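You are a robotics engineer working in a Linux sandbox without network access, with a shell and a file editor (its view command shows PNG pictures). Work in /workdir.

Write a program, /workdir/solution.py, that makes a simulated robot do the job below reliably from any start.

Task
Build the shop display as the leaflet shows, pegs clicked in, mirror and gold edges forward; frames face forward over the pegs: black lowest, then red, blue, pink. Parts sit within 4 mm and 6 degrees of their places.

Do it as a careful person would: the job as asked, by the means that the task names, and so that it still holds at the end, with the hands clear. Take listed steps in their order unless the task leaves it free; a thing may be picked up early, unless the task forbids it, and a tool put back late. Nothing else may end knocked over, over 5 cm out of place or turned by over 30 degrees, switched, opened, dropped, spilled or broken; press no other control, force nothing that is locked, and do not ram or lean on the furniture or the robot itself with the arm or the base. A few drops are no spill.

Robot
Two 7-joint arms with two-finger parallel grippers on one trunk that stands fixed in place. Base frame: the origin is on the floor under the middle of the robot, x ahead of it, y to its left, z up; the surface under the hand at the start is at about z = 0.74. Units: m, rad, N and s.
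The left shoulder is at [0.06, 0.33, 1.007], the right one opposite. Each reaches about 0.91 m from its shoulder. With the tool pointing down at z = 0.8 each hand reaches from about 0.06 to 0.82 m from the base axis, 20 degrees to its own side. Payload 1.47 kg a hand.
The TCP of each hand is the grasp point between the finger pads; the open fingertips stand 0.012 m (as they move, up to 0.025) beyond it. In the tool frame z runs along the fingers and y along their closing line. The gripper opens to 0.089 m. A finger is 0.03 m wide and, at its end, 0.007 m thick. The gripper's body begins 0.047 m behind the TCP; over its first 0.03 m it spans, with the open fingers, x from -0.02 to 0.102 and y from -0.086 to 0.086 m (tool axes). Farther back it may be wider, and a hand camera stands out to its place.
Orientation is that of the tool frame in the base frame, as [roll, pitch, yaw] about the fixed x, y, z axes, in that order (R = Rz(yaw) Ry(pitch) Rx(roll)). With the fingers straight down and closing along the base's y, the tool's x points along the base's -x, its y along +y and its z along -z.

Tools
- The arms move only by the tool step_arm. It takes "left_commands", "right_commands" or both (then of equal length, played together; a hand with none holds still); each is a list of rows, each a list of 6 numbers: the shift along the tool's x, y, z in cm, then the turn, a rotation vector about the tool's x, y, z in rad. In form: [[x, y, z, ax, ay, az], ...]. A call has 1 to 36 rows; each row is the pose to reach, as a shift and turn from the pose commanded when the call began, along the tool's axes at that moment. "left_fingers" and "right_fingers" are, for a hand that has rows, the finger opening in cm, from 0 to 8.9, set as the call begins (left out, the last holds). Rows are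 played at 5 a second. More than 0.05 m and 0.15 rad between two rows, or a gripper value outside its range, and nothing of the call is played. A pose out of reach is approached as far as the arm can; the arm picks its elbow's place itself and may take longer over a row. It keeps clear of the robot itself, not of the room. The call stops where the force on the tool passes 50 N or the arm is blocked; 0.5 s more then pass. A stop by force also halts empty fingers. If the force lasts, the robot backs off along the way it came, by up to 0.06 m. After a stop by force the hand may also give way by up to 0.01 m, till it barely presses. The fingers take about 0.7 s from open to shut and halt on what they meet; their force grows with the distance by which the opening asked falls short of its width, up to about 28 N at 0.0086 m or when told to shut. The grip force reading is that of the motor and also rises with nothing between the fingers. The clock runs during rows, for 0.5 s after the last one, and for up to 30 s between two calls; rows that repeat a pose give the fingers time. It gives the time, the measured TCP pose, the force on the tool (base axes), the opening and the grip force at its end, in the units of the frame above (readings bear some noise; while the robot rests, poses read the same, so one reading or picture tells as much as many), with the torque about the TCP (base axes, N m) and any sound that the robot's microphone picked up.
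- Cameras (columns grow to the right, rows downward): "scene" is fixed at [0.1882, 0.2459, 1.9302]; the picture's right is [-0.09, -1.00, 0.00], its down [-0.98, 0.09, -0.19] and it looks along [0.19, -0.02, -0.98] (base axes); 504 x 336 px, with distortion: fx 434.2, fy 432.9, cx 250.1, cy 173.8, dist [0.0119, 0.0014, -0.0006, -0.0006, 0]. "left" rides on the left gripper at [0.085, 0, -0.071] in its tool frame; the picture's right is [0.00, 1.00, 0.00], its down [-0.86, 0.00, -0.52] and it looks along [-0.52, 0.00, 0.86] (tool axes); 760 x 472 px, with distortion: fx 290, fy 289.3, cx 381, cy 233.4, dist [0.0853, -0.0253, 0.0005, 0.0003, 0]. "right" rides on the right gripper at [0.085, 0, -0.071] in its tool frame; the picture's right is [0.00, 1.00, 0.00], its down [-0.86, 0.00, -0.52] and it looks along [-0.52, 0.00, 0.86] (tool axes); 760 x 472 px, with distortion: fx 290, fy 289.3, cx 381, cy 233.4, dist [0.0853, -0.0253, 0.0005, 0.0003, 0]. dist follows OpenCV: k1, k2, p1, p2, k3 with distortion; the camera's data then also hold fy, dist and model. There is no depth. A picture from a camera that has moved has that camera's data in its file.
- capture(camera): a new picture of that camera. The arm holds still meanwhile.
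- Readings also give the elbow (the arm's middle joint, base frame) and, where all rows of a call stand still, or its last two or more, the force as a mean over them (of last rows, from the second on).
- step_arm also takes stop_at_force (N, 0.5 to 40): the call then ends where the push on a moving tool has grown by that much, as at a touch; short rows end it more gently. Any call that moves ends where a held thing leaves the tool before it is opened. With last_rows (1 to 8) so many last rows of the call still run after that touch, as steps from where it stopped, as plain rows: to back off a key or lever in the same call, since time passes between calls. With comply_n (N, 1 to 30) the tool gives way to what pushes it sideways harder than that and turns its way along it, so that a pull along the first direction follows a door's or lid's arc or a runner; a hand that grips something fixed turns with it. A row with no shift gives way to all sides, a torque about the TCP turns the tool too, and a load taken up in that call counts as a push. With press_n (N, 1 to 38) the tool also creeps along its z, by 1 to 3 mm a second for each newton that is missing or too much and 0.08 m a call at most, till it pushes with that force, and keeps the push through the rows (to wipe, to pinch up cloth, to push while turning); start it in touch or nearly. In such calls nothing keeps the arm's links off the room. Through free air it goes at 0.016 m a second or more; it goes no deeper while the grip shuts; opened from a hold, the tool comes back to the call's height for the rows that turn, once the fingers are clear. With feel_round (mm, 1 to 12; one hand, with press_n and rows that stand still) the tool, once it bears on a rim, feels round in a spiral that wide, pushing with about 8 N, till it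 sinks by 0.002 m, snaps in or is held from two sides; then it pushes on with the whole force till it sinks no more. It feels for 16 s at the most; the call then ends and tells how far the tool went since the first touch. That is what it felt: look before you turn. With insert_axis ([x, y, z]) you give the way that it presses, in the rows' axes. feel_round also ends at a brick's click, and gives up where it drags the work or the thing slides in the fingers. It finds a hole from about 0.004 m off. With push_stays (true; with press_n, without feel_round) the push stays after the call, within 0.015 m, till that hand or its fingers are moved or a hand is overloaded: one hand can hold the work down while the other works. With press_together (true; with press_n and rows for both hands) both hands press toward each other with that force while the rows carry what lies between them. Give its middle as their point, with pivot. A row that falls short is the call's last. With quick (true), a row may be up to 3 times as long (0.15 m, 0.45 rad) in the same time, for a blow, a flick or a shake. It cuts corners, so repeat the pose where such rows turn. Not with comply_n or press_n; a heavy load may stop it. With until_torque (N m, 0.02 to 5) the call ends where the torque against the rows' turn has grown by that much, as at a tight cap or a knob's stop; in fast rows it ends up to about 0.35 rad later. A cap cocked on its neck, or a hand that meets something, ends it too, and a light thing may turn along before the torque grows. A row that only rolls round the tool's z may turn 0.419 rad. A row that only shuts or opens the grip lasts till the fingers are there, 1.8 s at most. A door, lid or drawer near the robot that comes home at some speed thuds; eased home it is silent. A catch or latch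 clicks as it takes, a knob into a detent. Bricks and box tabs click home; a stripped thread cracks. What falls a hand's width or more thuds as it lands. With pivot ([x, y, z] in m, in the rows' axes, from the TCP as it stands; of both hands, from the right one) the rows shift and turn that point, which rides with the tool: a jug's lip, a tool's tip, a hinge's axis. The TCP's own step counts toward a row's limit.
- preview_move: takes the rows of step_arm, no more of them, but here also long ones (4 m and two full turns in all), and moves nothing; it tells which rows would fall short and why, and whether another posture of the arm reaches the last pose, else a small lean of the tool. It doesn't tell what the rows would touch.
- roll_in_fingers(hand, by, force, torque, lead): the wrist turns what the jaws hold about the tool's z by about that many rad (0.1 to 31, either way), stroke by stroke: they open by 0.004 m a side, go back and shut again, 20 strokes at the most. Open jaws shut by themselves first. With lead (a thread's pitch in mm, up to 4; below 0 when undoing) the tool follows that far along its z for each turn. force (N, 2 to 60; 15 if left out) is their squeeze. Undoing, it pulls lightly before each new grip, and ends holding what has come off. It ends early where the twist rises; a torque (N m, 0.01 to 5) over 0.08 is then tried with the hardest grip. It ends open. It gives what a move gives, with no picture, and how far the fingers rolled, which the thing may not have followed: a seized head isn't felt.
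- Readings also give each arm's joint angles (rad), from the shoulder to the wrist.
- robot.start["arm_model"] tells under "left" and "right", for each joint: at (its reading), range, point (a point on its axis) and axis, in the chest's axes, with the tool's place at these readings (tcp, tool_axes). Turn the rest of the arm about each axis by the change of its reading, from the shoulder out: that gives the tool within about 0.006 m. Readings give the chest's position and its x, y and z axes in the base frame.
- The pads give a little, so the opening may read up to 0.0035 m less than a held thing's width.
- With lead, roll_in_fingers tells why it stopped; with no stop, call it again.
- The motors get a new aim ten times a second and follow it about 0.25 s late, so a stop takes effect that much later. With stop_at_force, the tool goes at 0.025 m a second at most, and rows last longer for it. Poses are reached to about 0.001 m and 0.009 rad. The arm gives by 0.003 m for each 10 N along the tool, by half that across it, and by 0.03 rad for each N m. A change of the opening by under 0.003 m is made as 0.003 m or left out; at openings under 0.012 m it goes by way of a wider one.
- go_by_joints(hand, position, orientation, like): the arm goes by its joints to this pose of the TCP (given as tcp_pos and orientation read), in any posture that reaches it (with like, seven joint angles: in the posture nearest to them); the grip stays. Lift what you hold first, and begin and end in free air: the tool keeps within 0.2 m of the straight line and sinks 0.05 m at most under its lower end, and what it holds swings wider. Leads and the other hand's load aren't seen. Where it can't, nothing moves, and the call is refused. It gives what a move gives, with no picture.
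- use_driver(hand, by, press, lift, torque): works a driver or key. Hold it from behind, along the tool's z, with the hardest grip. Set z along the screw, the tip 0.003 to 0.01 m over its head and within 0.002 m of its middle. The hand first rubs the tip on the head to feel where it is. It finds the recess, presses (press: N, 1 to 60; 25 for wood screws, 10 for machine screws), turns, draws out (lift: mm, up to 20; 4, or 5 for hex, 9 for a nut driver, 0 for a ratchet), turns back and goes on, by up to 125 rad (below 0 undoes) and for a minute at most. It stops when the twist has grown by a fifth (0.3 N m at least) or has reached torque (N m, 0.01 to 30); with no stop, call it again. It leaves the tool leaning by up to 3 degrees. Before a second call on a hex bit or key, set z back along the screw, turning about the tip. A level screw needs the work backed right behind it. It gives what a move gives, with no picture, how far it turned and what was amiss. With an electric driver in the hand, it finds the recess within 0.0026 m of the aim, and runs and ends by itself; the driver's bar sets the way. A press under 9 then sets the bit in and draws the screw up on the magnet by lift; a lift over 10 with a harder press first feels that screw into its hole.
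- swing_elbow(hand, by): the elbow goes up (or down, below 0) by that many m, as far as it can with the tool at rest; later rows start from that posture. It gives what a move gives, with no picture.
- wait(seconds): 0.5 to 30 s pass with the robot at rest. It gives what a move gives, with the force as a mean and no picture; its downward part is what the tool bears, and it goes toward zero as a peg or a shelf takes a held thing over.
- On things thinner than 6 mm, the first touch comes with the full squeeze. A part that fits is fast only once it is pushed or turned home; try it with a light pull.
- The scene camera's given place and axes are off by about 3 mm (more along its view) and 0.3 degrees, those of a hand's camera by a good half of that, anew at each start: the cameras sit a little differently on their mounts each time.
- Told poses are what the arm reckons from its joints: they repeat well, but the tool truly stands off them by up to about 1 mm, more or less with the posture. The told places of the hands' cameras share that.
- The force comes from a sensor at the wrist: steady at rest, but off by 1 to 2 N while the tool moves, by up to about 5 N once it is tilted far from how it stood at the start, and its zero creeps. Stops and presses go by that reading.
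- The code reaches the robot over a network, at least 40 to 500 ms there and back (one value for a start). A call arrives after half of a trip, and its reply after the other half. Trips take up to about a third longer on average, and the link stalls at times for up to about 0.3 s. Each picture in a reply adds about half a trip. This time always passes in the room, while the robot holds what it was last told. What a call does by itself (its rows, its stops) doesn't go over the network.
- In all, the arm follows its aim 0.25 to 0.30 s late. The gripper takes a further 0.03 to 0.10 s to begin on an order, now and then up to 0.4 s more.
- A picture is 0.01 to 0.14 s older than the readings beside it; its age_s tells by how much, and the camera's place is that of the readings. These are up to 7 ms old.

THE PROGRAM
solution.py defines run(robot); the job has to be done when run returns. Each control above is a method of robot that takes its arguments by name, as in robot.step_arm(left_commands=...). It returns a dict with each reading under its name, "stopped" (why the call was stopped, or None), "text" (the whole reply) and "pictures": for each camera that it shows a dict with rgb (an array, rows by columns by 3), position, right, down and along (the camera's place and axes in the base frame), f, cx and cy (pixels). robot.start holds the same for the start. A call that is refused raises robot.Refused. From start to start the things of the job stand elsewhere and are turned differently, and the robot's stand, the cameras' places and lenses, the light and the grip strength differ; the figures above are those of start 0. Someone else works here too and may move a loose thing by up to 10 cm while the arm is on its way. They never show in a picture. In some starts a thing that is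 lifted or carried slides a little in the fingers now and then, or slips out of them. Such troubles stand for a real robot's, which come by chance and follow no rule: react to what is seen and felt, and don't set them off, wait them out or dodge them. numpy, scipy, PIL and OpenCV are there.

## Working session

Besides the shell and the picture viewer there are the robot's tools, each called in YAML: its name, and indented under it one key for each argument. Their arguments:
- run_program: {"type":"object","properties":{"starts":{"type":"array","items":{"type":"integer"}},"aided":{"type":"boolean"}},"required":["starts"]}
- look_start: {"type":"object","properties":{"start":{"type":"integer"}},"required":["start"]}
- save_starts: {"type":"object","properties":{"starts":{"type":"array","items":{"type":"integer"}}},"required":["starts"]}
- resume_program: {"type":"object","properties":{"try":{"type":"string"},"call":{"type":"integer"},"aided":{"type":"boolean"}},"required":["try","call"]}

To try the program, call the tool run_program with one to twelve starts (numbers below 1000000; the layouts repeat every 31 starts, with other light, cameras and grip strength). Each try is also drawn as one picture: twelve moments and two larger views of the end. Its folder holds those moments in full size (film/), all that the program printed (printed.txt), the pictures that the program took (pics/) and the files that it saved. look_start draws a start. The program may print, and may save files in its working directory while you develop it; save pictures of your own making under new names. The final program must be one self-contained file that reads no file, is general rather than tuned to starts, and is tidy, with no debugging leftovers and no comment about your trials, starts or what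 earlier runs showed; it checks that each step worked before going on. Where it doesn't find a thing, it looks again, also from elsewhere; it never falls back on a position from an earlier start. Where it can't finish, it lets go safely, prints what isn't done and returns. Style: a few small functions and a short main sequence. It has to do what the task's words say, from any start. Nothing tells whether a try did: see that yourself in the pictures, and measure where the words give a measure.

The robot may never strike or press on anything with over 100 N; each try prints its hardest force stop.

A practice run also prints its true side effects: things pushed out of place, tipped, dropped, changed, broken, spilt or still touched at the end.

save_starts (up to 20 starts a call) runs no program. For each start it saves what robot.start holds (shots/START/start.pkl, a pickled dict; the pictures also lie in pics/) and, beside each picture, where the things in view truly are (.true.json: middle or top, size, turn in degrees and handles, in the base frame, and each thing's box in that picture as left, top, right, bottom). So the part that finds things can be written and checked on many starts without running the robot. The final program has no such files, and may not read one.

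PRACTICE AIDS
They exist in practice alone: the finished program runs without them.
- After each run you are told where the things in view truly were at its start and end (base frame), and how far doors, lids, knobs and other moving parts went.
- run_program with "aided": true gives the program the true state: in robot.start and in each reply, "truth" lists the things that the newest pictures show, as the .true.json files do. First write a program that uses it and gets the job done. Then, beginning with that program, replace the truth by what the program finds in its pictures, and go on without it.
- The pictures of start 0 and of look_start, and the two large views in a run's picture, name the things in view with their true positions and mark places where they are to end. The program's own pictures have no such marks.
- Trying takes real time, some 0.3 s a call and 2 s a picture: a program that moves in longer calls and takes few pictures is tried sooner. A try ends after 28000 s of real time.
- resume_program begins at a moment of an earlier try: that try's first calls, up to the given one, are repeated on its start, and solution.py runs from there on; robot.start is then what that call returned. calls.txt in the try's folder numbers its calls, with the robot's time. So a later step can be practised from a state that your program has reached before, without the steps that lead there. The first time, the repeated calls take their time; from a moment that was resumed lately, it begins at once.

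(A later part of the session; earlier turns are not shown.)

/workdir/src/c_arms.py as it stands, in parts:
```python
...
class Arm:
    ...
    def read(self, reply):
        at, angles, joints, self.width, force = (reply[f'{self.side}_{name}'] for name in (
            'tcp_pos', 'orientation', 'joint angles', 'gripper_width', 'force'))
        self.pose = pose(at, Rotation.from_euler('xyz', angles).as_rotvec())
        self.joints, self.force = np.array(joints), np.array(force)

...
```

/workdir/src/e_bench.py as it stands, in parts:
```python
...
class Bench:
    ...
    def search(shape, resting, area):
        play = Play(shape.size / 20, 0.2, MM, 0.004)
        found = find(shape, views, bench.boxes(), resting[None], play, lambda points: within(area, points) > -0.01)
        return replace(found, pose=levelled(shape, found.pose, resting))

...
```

```bash
cd /workdir && python dev/lg.py 020_0 128 200
```

```text
128   track peg@(311 -164 746) 0.62 of 119 moved (-0.3 0.1 -0.1) (0 0.1 0.0) = 1 (309 -174 746) yaw 171.3 tilt 90 | e-t (-1.0 -1.6 0.3) yaw 81.0 tilt 90
128   close_on left peg@(311 -164 746) step l n=2 fingers=0 -> (309.2 -179.9 766.1) F(0.1 0.3 -0.3) w12.7 step l n=6  -> (309.1 -179.9 806.2) F(-0.1 0.2 -0.4) w12.7
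130  hand_over plan 12.2 left grasp at(0 0 -6) z(0.00 -1.00 0.00) x(0.00 0.00 1.00) w13 > right grasp at(0 0 15) z(0.00 00 -1.00) x(0.00 -1.00 0.00) w13
130   move left (602 -206 881) yaw -79.2 tilt 153.2 step l n=28  -> (603.1 -196.6 880.5) F(0 0 -0.3) w12.7 
131   take_over left right grasp at(0 0 15) z(0.00 00 -1.00) x(0.00 -1.00 0.00) w13
131    track_held left
132     fit share 0.70 of 69 moved (-0.3 0.1 0) (0 -0.1 -0.3)
132     fit share 0.72 of 64 moved (-0.3 0.2 -0.5) (0.1 0 -0.2) =  (607 -210 865) yaw 14.2 tilt 63.6 | e-t (-0.7 0.9 -1.0) yaw 114.0 tilt 64
132    move right (621 -271 897) yaw -68.1 tilt 116.4 0.025 step r n=16 fingers=2.5 -> (621.6 -270.5 897.8) F(1.9 -1.1 -0.1) w24.7  step l n=2 fingers=0 -> (602.9 -196.7 880.5) F(0.2 0 -0.4) w12.7
135    0.49 of 96 moved (0.3 -0.3 0.9) (-0.2 -0.3 -0.3)
135    reach_in left right
136     step r n=6 saf=5 -> (616.4 -245.3 885.8) F(2.0 -1.3 -0.3) w24.7
137     step r n=9 saf=3 -> (613.9 -237.1 881.6) F(2.0 -1.9 -0.4) w24.7 STOP9 touch (hand on the other arm)
138     step r n=1 saf=8 -> (614.6 -240.1 880.8) F(1.9 -1.2 0.0) w24.7 = 1
138    close_on right peg@(609 -218 870) step r n=2 fingers=0 -> (614.3 -239.9 880.9) F(1.7 -0.8 0.0) w13.3
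139   let_go left step l n=2 fingers=2.0 -> (603.1 -195.1 879.0) F(0.2 0 -0.1) w19.2 step l n=5  -> (594.7 -174.5 923.6) F(0.1 0.3 -0.5) w19.2 step r n=2 fingers=0 -> (614.4 -239.9 880.9) F(1.7 -0.9 -0.3) w12.7
142  insert right seat peg (0 -88 42) (0 0 0) yaw 120 tilt 0.0
142   move left (300 620 1120) yaw -21.6 tilt 180.0 step l n=27  -> (273.6 609.4 1123.1) F(0.2 0.2 -0.2) w19.2 
143   move right (424 198 848) yaw -59.5 tilt 180.0 step r n=19  -> (425.2 198.6 848.4) F(0 -0.4 -0.3) w12.7 
144   track_held right
145    fit share 0.35 of 70 moved (0.5 -0.6 -0.7) (0.5 0.4 0)
145    fit share 0.36 of 67 moved (0.5 -0.7 -0.7) (0.6 0.4 0.0)
145    look_at 0.164
145     move left (410 300 875) yaw -173.3 tilt 115.4 step l n=34  -> (419.6 305.6 872.3) F(0.3 0.1 -0.7) w19.2 
147    0.38 of 224 moved (0.4 -0.6 -0.8) (-4.6 -2.6 0.0)
147    move left (300 620 1120) yaw 133.3 tilt 180.0 step l n=17  -> (290 614.5 1122.7) F(0 0.3 0.0) w19.2  =  (426 198 813) yaw 30.6 tilt 5.2 | e-t (0.3 -0.4 -0.1) yaw 122.0 tilt 1
148    track plinth@(512 200 750) 0.004 0.60 of 363 moved (-0.9 0.8 0.3) (0 0 0.1) = 1 (511 200 740) yaw -89.5 tilt 0 | e-t (-1.1 0.3 0.3) yaw -90 tilt 0
148    fit share 0.70 of 177 moved (0.1 0.4 0.3) (0 0 0.0) = (423 200 783) yaw -89.4 tilt 0.0
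148   misfit 9.37 (1.3 2.3 29.9) (2.5 -4.6 0.0)
149   step r n=8 saf=5 -> (425.4 197.7 828.5) F(0.1 -0.6 -0.2) w12.7
149   track_held right 0
150    fit share 0.27 of 77 moved (0 -0.1 -0.2) (0.1 0 0.0)
150    fit share 0.32 of 68 moved (0.1 -0.4 -0.2) (3.0 1.7 0.0) =  (424 200 792) yaw 30.3 tilt 3.3 | e-t (0.6 -0.7 -0.1) yaw 121.0 tilt 6
150    track plinth@(511 200 750) 0.004 0.53 of 95 moved (0.1 1.0 0.0) (0 0 0.0) = 1 (511 201 740) yaw -89.4 tilt 0 | e-t (-1.0 1.4 0.0) yaw -90 tilt 0
150    fit share 0.71 of 46 moved (-0.5 0 0.1) (0 0 0) = (423 200 782) yaw -89.5 tilt 0.0
150   misfit 3.33 (1.1 2.0 10.4) (-1.5 3.0 -0.2)
151   step r n=14 saf=4 -> (424.2 200.7 822.8) F(-0.1 -0.7 0.4) w12.7 STOP14 touch
151   feel_down right 12 step r n=5 press_n=12 feel_round=3 -> (419.0 207.3 818.4) F(4.0 -4.7 8.9) w12.7 step r n=1  -> (418.6 207.4 818.4) F(5.1 -2.5 4.5) w12.7
153   track_held right 0
154    fit share 0.26 of 67 moved (-1.4 -0.4 0.3) (-0.1 -0.4 0)
154    fit share 0.26 of 80 moved (-1.1 1.3 0.8) (-3.6 -2.1 0) =  (419 208 782) yaw 30 tilt 0.6 | e-t (-1.3 0.8 -3.3) yaw 128.0 tilt 41
154    track plinth@(511 201 750) 0.004 0.53 of 87 moved (-0.4 0.6 0.1) (0 0 -0.3) = 1 (511 202 740) yaw -89.7 tilt 0 | e-t (-1.4 2.0 0.1) yaw -90 tilt 0
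154    fit share 0.55 of 59 moved (-0.2 0 0.0) (0 0 0) = (422 202 782) yaw -89.7 tilt 0.0
154   misfit 2.27 (-6.2 -3.7 0.2) (0.6 0.1 -0.3)
154   track_held right 1
155    fit share 0.23 of 83 moved (-1.3 -0.4 0.2) (0 -0.3 0)
155    fit share 0.29 of 78 moved (-2.1 1.3 0.4) (-1.1 -0.7 0)
155    look_at 0.164
155     move left (481 318 939) yaw 133.3 tilt 140.5 step l n=13  -> (489.6 323.7 937.8) F(0.4 0.2 -0.3) w19.2 
157    0.30 of 117 moved (-2.2 1.4 0.4) (-0.4 -0.3 0)
157    move left (300 620 1120) yaw 138.6 tilt 180.0 step l n=14  -> (292.0 614.0 1121.3) F(0.4 0.4 -0.4) w19.2  =  (417 209 783) yaw 30 tilt 1.0 | e-t (-2.5 2.1 -2.9) yaw 129.0 tilt 41
158    track plinth@(511 202 750) 0.004 0.50 of 327 moved (0.1 -0.8 0.2) (0 0 0.0) = 1 (511 201 740) yaw -89.7 tilt 0 | e-t (-1.3 1.2 0.2) yaw -90 tilt 0
158    fit share 0.63 of 125 moved (0 0.8 0.2) (0 0 -0.1) = (423 202 782) yaw -89.8 tilt 0.0
158   misfit 3.07 (-7.7 -6.2 0.2) (0.9 -0.3 -0.2)
159   step r n=5  -> (413.5 208.3 844.6) F(-0.1 -0.5 -0.4) w12.7
159   move right (425 200 849) yaw -59.8 tilt 177.7 step r n=3  -> (420.1 201.0 845.3) F(0.1 -0.1 -0.1) w12.7
160   track_held right
161    fit share 0.25 of 96 moved (0.6 0.4 0.0) (-0.2 0 0.0)
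161    fit share 0.34 of 88 moved (0.9 0.3 -0.1) (-4.7 -2.5 0.0)
161    look_at 0.164
161     move left (375 266 866) yaw 31.7 tilt 116.6 step l n=20  -> (383.8 268.9 864.9) F(0.4 0.3 -0.5) w19.2 
163    0.23 of 203 moved (-0.4 2.3 -1.7) (-0.4 0.2 0)
163    move left (300 620 1120) yaw 41.9 tilt 180.0 step l n=15  -> (290.8 617.4 1120.9) F(0.2 0.6 -0.6) w19.2  =  (417 203 810) yaw 30.3 tilt 0.3 | e-t (-3.5 2.0 -2.9) yaw 130 tilt 42
164    track plinth@(511 201 750) 0.004 0.53 of 308 moved (-0.4 -0.9 0.1) (0 0 0) = 1 (510 200 740) yaw -89.7 tilt 0 | e-t (-1.6 0.3 0.1) yaw -90 tilt 0
164    fit share 0.68 of 177 moved (0 0.5 0.3) (0 0 0) = (422 200 783) yaw -89.7 tilt 0.0
164   misfit 8.66 (-2.7 -4.8 27.2) (-0.2 0.2 0.0)
165   step r n=5 saf=5 -> (424.3 198.7 828.3) F(0 -0.3 -0.2) w12.7
165   track_held right 0
166    fit share 0.37 of 76 moved (-0.9 -0.5 0) (0.2 -0.1 -0.1)
166    fit share 0.28 of 90 moved (-0.3 0.7 -0.6) (-1.7 -1.0 0) =  (421 200 793) yaw 30.3 tilt 0.4 | e-t (-4.2 2.1 -3.0) yaw 130 tilt 42
166    track plinth@(510 200 750) 0.004 0.53 of 94 moved (0.1 1.2 0.0) (0 0 0) = 1 (510 201 740) yaw -89.7 tilt 0 | e-t (-1.5 1.5 0.0) yaw -90 tilt 0
166    fit share 0.66 of 45 moved (-0.7 0.1 0.1) (0 0 0) = (422 201 782) yaw -89.7 tilt 0.0
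166   misfit 3.32 (0.9 -1.0 10.5) (-0.1 0.4 0)
167   step r n=8 saf=4 -> (424.8 200 818.7) F(-0.8 -1.1 3.1) w12.7
167   track_held right 0
168    fit share 0.40 of 61 moved (-0.2 -0.4 -0.3) (0.2 0 -0.1)
168    fit share 0.48 of 61 moved (-0.1 -0.6 -1.1) (1.1 0.6 -0.1) =  (421 201 782) yaw 30.2 tilt 1.7 | e-t (-3.8 1.8 -3.7) yaw 130 tilt 42
168    track plinth@(510 201 750) 0.004 0.51 of 77 moved (0 0.4 -0.1) (0 0 -0.1) = 1 (511 202 740) yaw -89.7 tilt 0 | e-t (-1.5 1.8 -0.1) yaw -90 tilt 0
168    fit share 0.71 of 39 moved (-0.5 0 0.1) (0 0 0) = (422 201 782) yaw -89.7 tilt 0.0
168   misfit 0.32 (0.6 -0.8 0) (-0.8 1.5 -0.1)
168   let_go right step r n=2 fingers=2.0 -> (424.8 200.1 816.8) F(0.2 -0.3 -0.4) w19.5 step r n=5  -> (425.7 199.4 866.9) F(-0.1 -0.5 -0.4) w19.5
170  click_in right seat peg (0 -88 42) 0
171   step r n=6 fingers=0 -> (422.2 201.3 834.2) F(-0.1 -0.1 -0.2) w0.0
172   step r n=17 saf=24 -> (429.5 205.3 825.0) F(0.3 -0.4 1.5) w0 STOP17 touch
173   step r n=12 saf=39 -> (429.9 206.2 824.4) F(3.8 -1.1 25.3) w0.0
174   step r n=1 saf=40 -> (429.9 206.2 824.4) F(3.7 -1.3 25.3) w0.0
175   step r n=6 fingers=3.0 -> (421.9 200.9 866.1) F(0.1 0 -0.5) w29.9 = 0
176  confirm seat peg (0 -88 42) peg@(421 201 792)
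176   look_at 0.164
176    move right (342 228 841) yaw 32.0 tilt 126.0 step r n=19  -> (345.0 225.1 837.7) F(0.3 0.1 -0.8) w29.9 right hand out of reach, approached as far as the arm can: row 18 (row 18: the arm would meet the other arm; short by 0.005 m and 0.052 rad) step r n=17  -> (422.8 201.1 867.2) F(-0.2 0 -0.3) w29.9 
178     TROUBLE the right hand found no way
178    move right (373 211 862) yaw 62.3 tilt 146.0 step r n=25  -> (373.1 210.4 862.2) F(-0.1 -0.1 -0.5) w29.9 
180   sits_right seat peg (0 -88 42) peg@(421 201 792)
180     track plinth@(511 202 750) 0.004 0.62 of 356 moved (0.2 -1.2 0.1) (0 0 0.0) = 1 (511 201 740) yaw -89.7 tilt 0 | e-t (-1.3 0.6 0.1) yaw -90 tilt 0
180     fit share 0.52 of 163 moved (-0.1 0.7 0.4) (0 0 0.0) = (423 201 782) yaw -89.7 tilt 0.0
180    0.33 of 241 moved (-3.6 0.5 -2.1) (0.8 1.8 13.7)
180    misfit 1.78 (-0.4 -5.0 -2.7) (-2.7 2.3 13.5) = 0 (417 202 780) yaw 43.9 tilt 3.5 | e-t (-0.4 -1.7 -3.8) yaw 28.0 tilt 90
180   look_at 0.164
180    move right (395 208 872) yaw 57.5 tilt 160.7 step r n=7  -> (394.9 207.9 871.9) F(-0.2 0 -0.5) w29.9 
182   look_at 0.164
182    move right (427 189 878) yaw -32.7 tilt 159.7 step r n=20  -> (426.6 188.7 877.5) F(0.1 -0.3 -0.1) w29.9 
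184   sits_right seat peg (0 -88 42) peg@(418 201 790)
184     track plinth@(511 201 750) 0.004 0.58 of 273 moved (-0.1 0 0.4) (0 0 0.2) = 1 (511 201 740) yaw -89.5 tilt 0 | e-t (-1.4 0.7 0.4) yaw -90 tilt 0
184     fit share 0.68 of 148 moved (0 0 0.3) (0 0 0) = (423 200 783) yaw -89.6 tilt 0.0
184    0.35 of 239 moved (-0.4 3.6 0.1) (-15.7 -19.1 3.4)
184    misfit 2.48 (-5.1 -5.4 -2.8) (17.9 -11.6 -13.1) = 0 (420 203 781) yaw 47.5 tilt 21.2 | e-t (-0.9 2.0 -3.7) yaw 28.0 tilt 90
184   TROUBLE the peg does not sit right
184 empty_hands
184 seek peg@(417 205 790)
184  look_at 0.312
184   move right (358 168 972) yaw 47.6 tilt 152.1 step r n=19  -> (357.7 168.3 972.3) F(0.5 -0.5 -0.5) w29.9 
186  look_at 0.312
186   move right (406 82 958) yaw -87.2 tilt 158.4 step r n=26  -> (405.6 82.6 958.8) F(0.5 -0.4 -0.3) w29.9 
188  find share 0.61 of 140
188  look_at 0.164
188   move right (229 157 844) yaw 89.6 tilt 153.4 step r n=31  -> (228.6 157.5 844.7) F(0.1 -0.2 -0.4) w29.9 
190  look_at 0.164
190   move right (259 181 854) yaw 16.7 tilt 169.2 step r n=17  -> (258.5 180.6 854.5) F(0 -0.2 -0.4) w29.9 
192  track peg@(267 174 771) 0.11 of 202 moved (-12.7 25.1 1.4) (-160.4 -44.8 29.2) = 0 (263 177 762) yaw 39.2 tilt 30.4 | e-t (-76.9 -4.0 24.8) yaw 53.0 tilt 90
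192  overview
192   move right (420 -289 1100) yaw 0 tilt 157.1 0.089 step r n=18  -> (418.7 -288.4 1101.6) F(0.1 -0.3 -0.6) w29.9  step r n=2 fingers=8.9 -> (418.8 -288.1 1101.8) F(0.2 -0.3 -0.5) w88.4
195   move right (660 -221 1100) yaw 0 tilt 142.8 0.089 step r n=10  -> (660.8 -220.5 1101.3) F(0.3 -0.1 -0.6) w88.4 
197   move right (660 -61 1100) yaw 0 tilt 142.8 0.089 step r n=8  -> (659.8 -61.0 1100.1) F(0.4 -0.5 -0.7) w88.4 
199   move right (420 -135 1100) yaw 0 tilt 157.1 0.089 step r n=10  -> (420.2 -134.9 1099.9) F(0.2 -0.2 -0.7) w88.4 
```

```bash
cd /workdir && python - <<'E'
import re
for run in ['020_start0','020_start1','020_start5','020_start22']:
    L=open(f'runs/{run}/log.txt').read().split('\n'); print(run)
    goal=None; out=[]
    for l in L:
        m=re.search(r'#(\d+)\s+move (\w+) \((\S+) (\S+) (\S+)\)',l)
        if m: goal=(m[2][0],[float(x) for x in m.groups()[2:]]); last=None; continue
        m=re.search(r'#(\d+)\s+(step|go_b) (\w) n=(\d+) (.*?)-> \((\S+) (\S+) (\S+)\)(.*)',l)
        if m:
            tag=''
            if 'feel_round' in l: tag='FEEL'
            elif 'stopped' in l: tag='stop'
            elif 'reach' in l: tag='REACH'
            elif m[2]=='go_b': tag='GO'
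            if goal and goal[0]==m[3] and int(m[4])<36:
                e=sum((a-float(b))**2 for a,b in zip(goal[1],m.groups()[5:8]))**.5
                out.append(f'{m[1]}{m[3]}:{e:.0f}{tag}'); goal=None
            elif tag: out.append(f'{m[1]}{m[3]}{tag}')
    print(' '.join(out))
E
```

```text
020_start0
1l:1 2r:1 4r:1 6r:0 8r:0 10r:1 11l:1 13l:1 15l:0 17l:0 19l:1 25l:0 29lstop 30lFEEL 35l:1 37l:2 38lGO 39l:0 46l:1 50lstop 55l:2 57l:1 65l:1 69lstop 74l:1 81l:1 85lstop 86lFEEL 91l:3 98l:3 102lstop 107l:1 114l:1 118lstop 119lFEEL 125l:14 131l:9 133r:1 137rstop 143l:29 144r:1 146l:11 148l:12 151rstop 152rFEEL 156l:10 158l:10 160r:6 162l:9 164l:10 172rstop 177r:5REACH 179r:1 181r:0 183r:1 185r:1 187r:1 189r:1 191r:1 193r:2 196r:2 198r:0 200r:0 202r:2 203l:4 206l:8 208l:13 210l:8 212l:9 214l:3 216l:8 218l:4 220l:2 222l:3 224l:11 225r:2 227r:1 229r:1 231r:0 233r:1 234l:5 236l:8 238l:5 240l:7 242l:4 244l:1 246l:12 247r:2 249r:2 251r:2 253r:3 255r:1 257r:1 263r:3 265l:27 269lstop 275r:5 276rGO 278l:1 281r:1 283rREACH 284r:875 285lstop 289r:8 290rGO 291l:1 293r:1 295r:0 296lstop 298lstop 303lstop 304lstop 305lstop 307l:2 313l:1 315r:3 320rstop 326l:2 327r:1 329lREACH 331l:520 332l:1 334l:1 337rstop 338rFEEL 344rstop 348r:1 349l:2 356l:2 363l:3 364r:2 370r:1 372l:1 377lstop 383r:2 384l:2 388lstop 389lFEEL 393l:1 395l:1 397l:1 399l:1 401l:1 407lstop 409l:1 411l:1 413l:1 415l:1 417l:0 418r:3 421r:5 422l:1 429l:1 433lstop 434lFEEL 438r:4 440r:4 442l:4 446lstop 447lFEEL 451r:6 453r:6 455l:5 459lstop 460lFEEL 466l:3 468l:5 469r:3 475r:2 479rstop 480rFEEL 487r:8 489r:6 490l:8
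020_start1
1l:1 2r:0 3r:0 5r:1 7r:0 9r:0 11r:0 12l:0 14l:0 16l:1 18l:0 20l:1 27l:1 31lstop 32lFEEL 37l:2 39l:2 42l:3 48l:3 57l:1 59l:2 67l:2 71lstop 76l:1 83l:1 87lstop 92l:1 99l:0 103lstop 104lFEEL 110l:5 117l:5 121lstop 122lFEEL 127l:2 134l:2 136r:2 140rstop 146l:5 148r:41REACH 151r:3
020_start5
1l:1 2r:1 4r:1 6r:1 8r:0 10r:1 11l:0 13l:0 15l:1 17l:1 19l:1 25l:1 32l:1 38l:0 40r:1 42r:0 50l:0 52l:1 59l:1 63lstop 68l:1 70l:1 78l:1 87l:1 94l:1 98lstop 103l:2 111l:1 120l:1 128l:1 130r:1 132r:1 140l:3 141r:1 143r:1 149r:1 151l:4 155lstop 161r:3 162rGO 163l:0 167lstop 172lstop 173lstop 175l:1 176r:3 184r:1 186l:1 190lstop 196r:2 197l:199stop 199l:1 201l:1 203l:1 205l:1 209l:1 216l:1 223l:1 224r:3 231r:1 233l:1 238lstop 244r:4 245l:1 247r:8 249r:7 252lstop 253lFEEL 256r:5 258r:6 262lstop 263lstop 265l:2 266lGO 267r:4 274r:1 281r:1 287r:1 289l:1 293lstop 299r:3 300l:1 302r:8 305r:9 308lstop 309lFEEL 315lstop 316lstop 320l:2 322l:3 324l:1 326l:1 328l:1 330l:6 331r:3 334r:2 336r:3 338r:1 340r:5 341l:2 344l:3 346l:2 348l:3 350l:4 352l:1 354l:2 356l:3 358l:1 360l:1 362l:6 363r:2 365r:2 367r:4 369r:1 371r:6 372l:3 374l:1 376l:2 377l:5 379l:3 381l:1 383l:0 385l:4 392l:2 396lstop 397lFEEL 402r:7 404r:6 406l:5 410lstop 415l:1 417l:1 425l:1 427r:5 429r:5 437l:1 439l:3 440r:4 446r:2stop 448r:0 450r:0 452r:1 454r:1 456r:1 458l:3 465l:1 469lstop 475l:1 477l:4 478r:4 485r:2 487l:2 489l:2 497r:3 498r:5 500r:2
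020_start22
1l:1 2r:0 4r:1 6r:1 8r:1 10r:1 11l:1 13l:0 15l:1 17l:1 19l:1 25l:0 29lstop 30lFEEL 33r:2 35r:1 37l:0 39r:1 41r:0 44lstop 45lFEEL 48r:2 50r:3 52l:1 56lstop 57lFEEL 61r:5 63r:5 65l:3 67r:4 69r:5 72lstop 73lFEEL 76r:4 78r:4 80l:1 82r:4 84r:3 87lstop 92l:1 95l:2 103l:1 107lstop 108lFEEL 113l:1 115l:1 122l:1 131l:0 138l:1 147l:1 154l:1 163l:1 170l:1 179l:1 187r:2 191rstop 197l:4 198r:1 200l:2 202l:2 205rstop 210rstop 214r:2 215rGO 216l:2 224l:1 226r:1 228r:0 234l:1 241l:1 243r:1 247rstop 253l:6 254lGO 255r:1 259rstop 264rstop 268r:1 269l:2 277l:3 279r:2 283rstop 289l:6 291r:33REACH 294r:1
```

```bash
cd /workdir && grep -h -o "the commanded pose.*" runs/020*/log.txt | cut -c1-150 | sort | uniq -c | sort -rn | head -5; grep -h "feel_round" runs/020*/log.txt | cut -c1-330 | head -30; head -c 1500 runs/020_start0/calls.txt; ls runs/020_start0
```

```text
     62 the commanded pose now lies on the row's line, as far along as the tool got
     11 the commanded pose is now the measured one
      1 the commanded pose is now the measured one q(1.33 0.95 -0.69 1.18 0.59 1.21 2.21)
      1 the commanded pose is now the measured one q(0.29 0.27 0.12 1.98 0.81 0.97 0.35)
    65 #30     step l n=5 press_n=12 feel_round=3 -> (536.9 121.5 831.4) F(0.5 -0.1 0.0) w4.7 stopped in row 5 (left hand): it sank and bears again, or is held from two sides; the commanded pose is now the measured one
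   165 #86     step l n=5 press_n=12 feel_round=3 -> (484.5 196.4 827.1) F(2.5 0.3 -1.2) w48.9 stopped in row 5 (left hand): it sank and bears again, or is held from two sides; the commanded pose is now the measured one
   231 #119    step l n=5 press_n=12 feel_round=3 -> (585.4 202.9 881.2) F(2.2 -0.7 6.3) w48.1 
   317 #152    step r n=5 press_n=12 feel_round=3 -> (419.0 207.3 818.4) F(4.0 -4.7 8.9) w12.7 
   754 #338    step r n=5 press_n=12 feel_round=3 -> (471.0 202.2 846.4) F(0.9 -0.7 7.2) w12.7 
   866 #389    step l n=5 press_n=12 feel_round=3 -> (523.9 200.9 873.3) F(0.5 0.3 0.2) w12.7 stopped in row 5 (left hand): it sank and bears again, or is held from two sides; the commanded pose is now the measured one
   984 #434    step l n=5 press_n=12 feel_round=3 -> (620.0 204.7 971.8) F(0.5 0.7 8.3) w3.9 
  1025 #447    step l n=5 press_n=12 feel_round=3 -> (620.2 205.6 971.7) F(1.6 0.0 6.6) w3.9 
  1068 #460    step l n=5 press_n=12 feel_round=3 -> (621.1 200.5 961.7) F(0.4 0.5 6.1) w3.9 
  1120 #480    step r n=5 press_n=12 feel_round=3 -> (393.7 197.1 800.3) F(0.4 -2.6 11.1) w3.9 
    75 #32     step l n=5 press_n=12 feel_round=3 -> (495.8 52.7 832.1) F(0.4 -0.4 0.4) w5.3 stopped in row 5 (left hand): it sank and bears again, or is held from two sides; the commanded pose is now the measured one
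   216 #104    step l n=5 press_n=12 feel_round=3 -> (501.3 131.1 852.0) F(-0.4 -0.9 7.8) w47.9 
   253 #122    step l n=5 press_n=12 feel_round=3 -> (553.5 126.5 883.1) F(-3.1 0.0 0.3) w47.9 stopped in row 5 (left hand): it sank and bears again, or is held from two sides; the commanded pose is now the measured one
    77 #30     step l n=5 press_n=12 feel_round=3 -> (387.9 206.6 857.5) F(-0.9 0.2 1.1) w4.8 stopped in row 5 (left hand): it sank and bears again, or is held from two sides; the commanded pose is now the measured one
   118 #45     step l n=5 press_n=12 feel_round=3 -> (381.6 207.2 858.4) F(0.7 0.3 1.0) w5.1 stopped in row 5 (left hand): it sank and bears again, or is held from two sides; the commanded pose is now the measured one
   154 #57     step l n=5 press_n=12 feel_round=3 -> (384.9 208.4 855.8) F(4.2 -1.5 8.4) w5.1 
   197 #73     step l n=5 press_n=12 feel_round=3 -> (390.5 210.0 854.3) F(0.4 0.4 1.2) w4.8 stopped in row 5 (left hand): it sank and bears again, or is held from two sides; the commanded pose is now the measured one
   269 #108    step l n=5 press_n=12 feel_round=3 -> (421.0 51.9 828.4) F(0.7 -0.6 -0.1) w4.8 stopped in row 5 (left hand): it sank and bears again, or is held from two sides; the commanded pose is now the measured one
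   542 #253    step l n=5 press_n=12 feel_round=3 -> (540.5 199.6 846.5) F(0.3 0.1 1.6) w12.7 stopped in row 5 (left hand): it sank and bears again, or is held from two sides; the commanded pose is now the measured one
   695 #309    step l n=5 press_n=12 feel_round=3 -> (590.3 201.8 873.0) F(3.3 -0.2 6.1) w12.7 
   892 #397    step l n=5 press_n=12 feel_round=3 -> (688.5 201.9 972.1) F(3.6 -0.8 5.9) w4.0 
1 3.5 s step_arm
2 10.3 s step_arm
3 10.4 s capture
4 13.1 s step_arm
5 13.2 s capture
6 15.9 s step_arm
7 15.9 s capture
8 18.6 s step_arm
9 18.7 s capture
10 23.4 s step_arm
11 28.5 s step_arm
12 28.6 s capture
13 31.2 s step_arm
14 31.3 s capture
15 34.2 s step_arm
16 34.3 s capture
17 37.0 s step_arm
18 37.1 s capture
19 48.5 s step_arm
20 48.6 s capture
21 51.5 s step_arm
22 51.6 s capture
23 53.2 s step_arm
24 55.0 s step_arm
25 57.6 s step_arm
26 57.7 s capture
27 59.5 s step_arm
28 59.5 s capture
29 61.9 s step_arm
30 64.9 s step_arm
31 64.9 s capture
32 66.4 s step_arm
33 68.2 s step_arm
34 68.2 s capture
35 72.6 s step_arm
36 72.7 s capture
37 77.1 s step_arm
38 80.1 s go_by_joints
39 83.7 s step_arm
40 84.9 s step_arm
41 85.0 s capture
42 88.0 s step_arm
43 88.1 s capture
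44 89.7 s step_arm
45 91.5 s step_arm
46 94.1 s step_arm
47 94.2 s capture
48 96.0 s step_arm
49 96.1 s capture
50 99.5 s step_arm
51 99.6 s capture
52 101.0 s step_arm
53 102.6 s step_arm
54 102.7 s capture
55 107.4 s step_arm
56 107.5 s capture
57 113.2 s step_arm
58 114.7 s step_arm
59 114.7 s capture
60 117.8 s step_arm
61 117.9 s capture
62 118.9 s step_arm
63 120.8 s step_arm
64 122.6 s step_arm
65 126.7 s step_arm
66 126.8 s capture
67 128.6 s step_arm
68 128.7 s capture
69 131.5 s step_arm
70 131.6 s capture
71 133.0 s step_arm
72 134.6 s step_arm
73 134.7 s capture
74 139.1 s step_arm
75 140.3 s step_arm
76 140.4 s capture
77 143.5 s step_arm
78 143.5 s capture
79 145.5 s step_arm
80 147.calls.txt
events.pkl
film
film.png
log.txt
pics
printed.txt
solution.py
```

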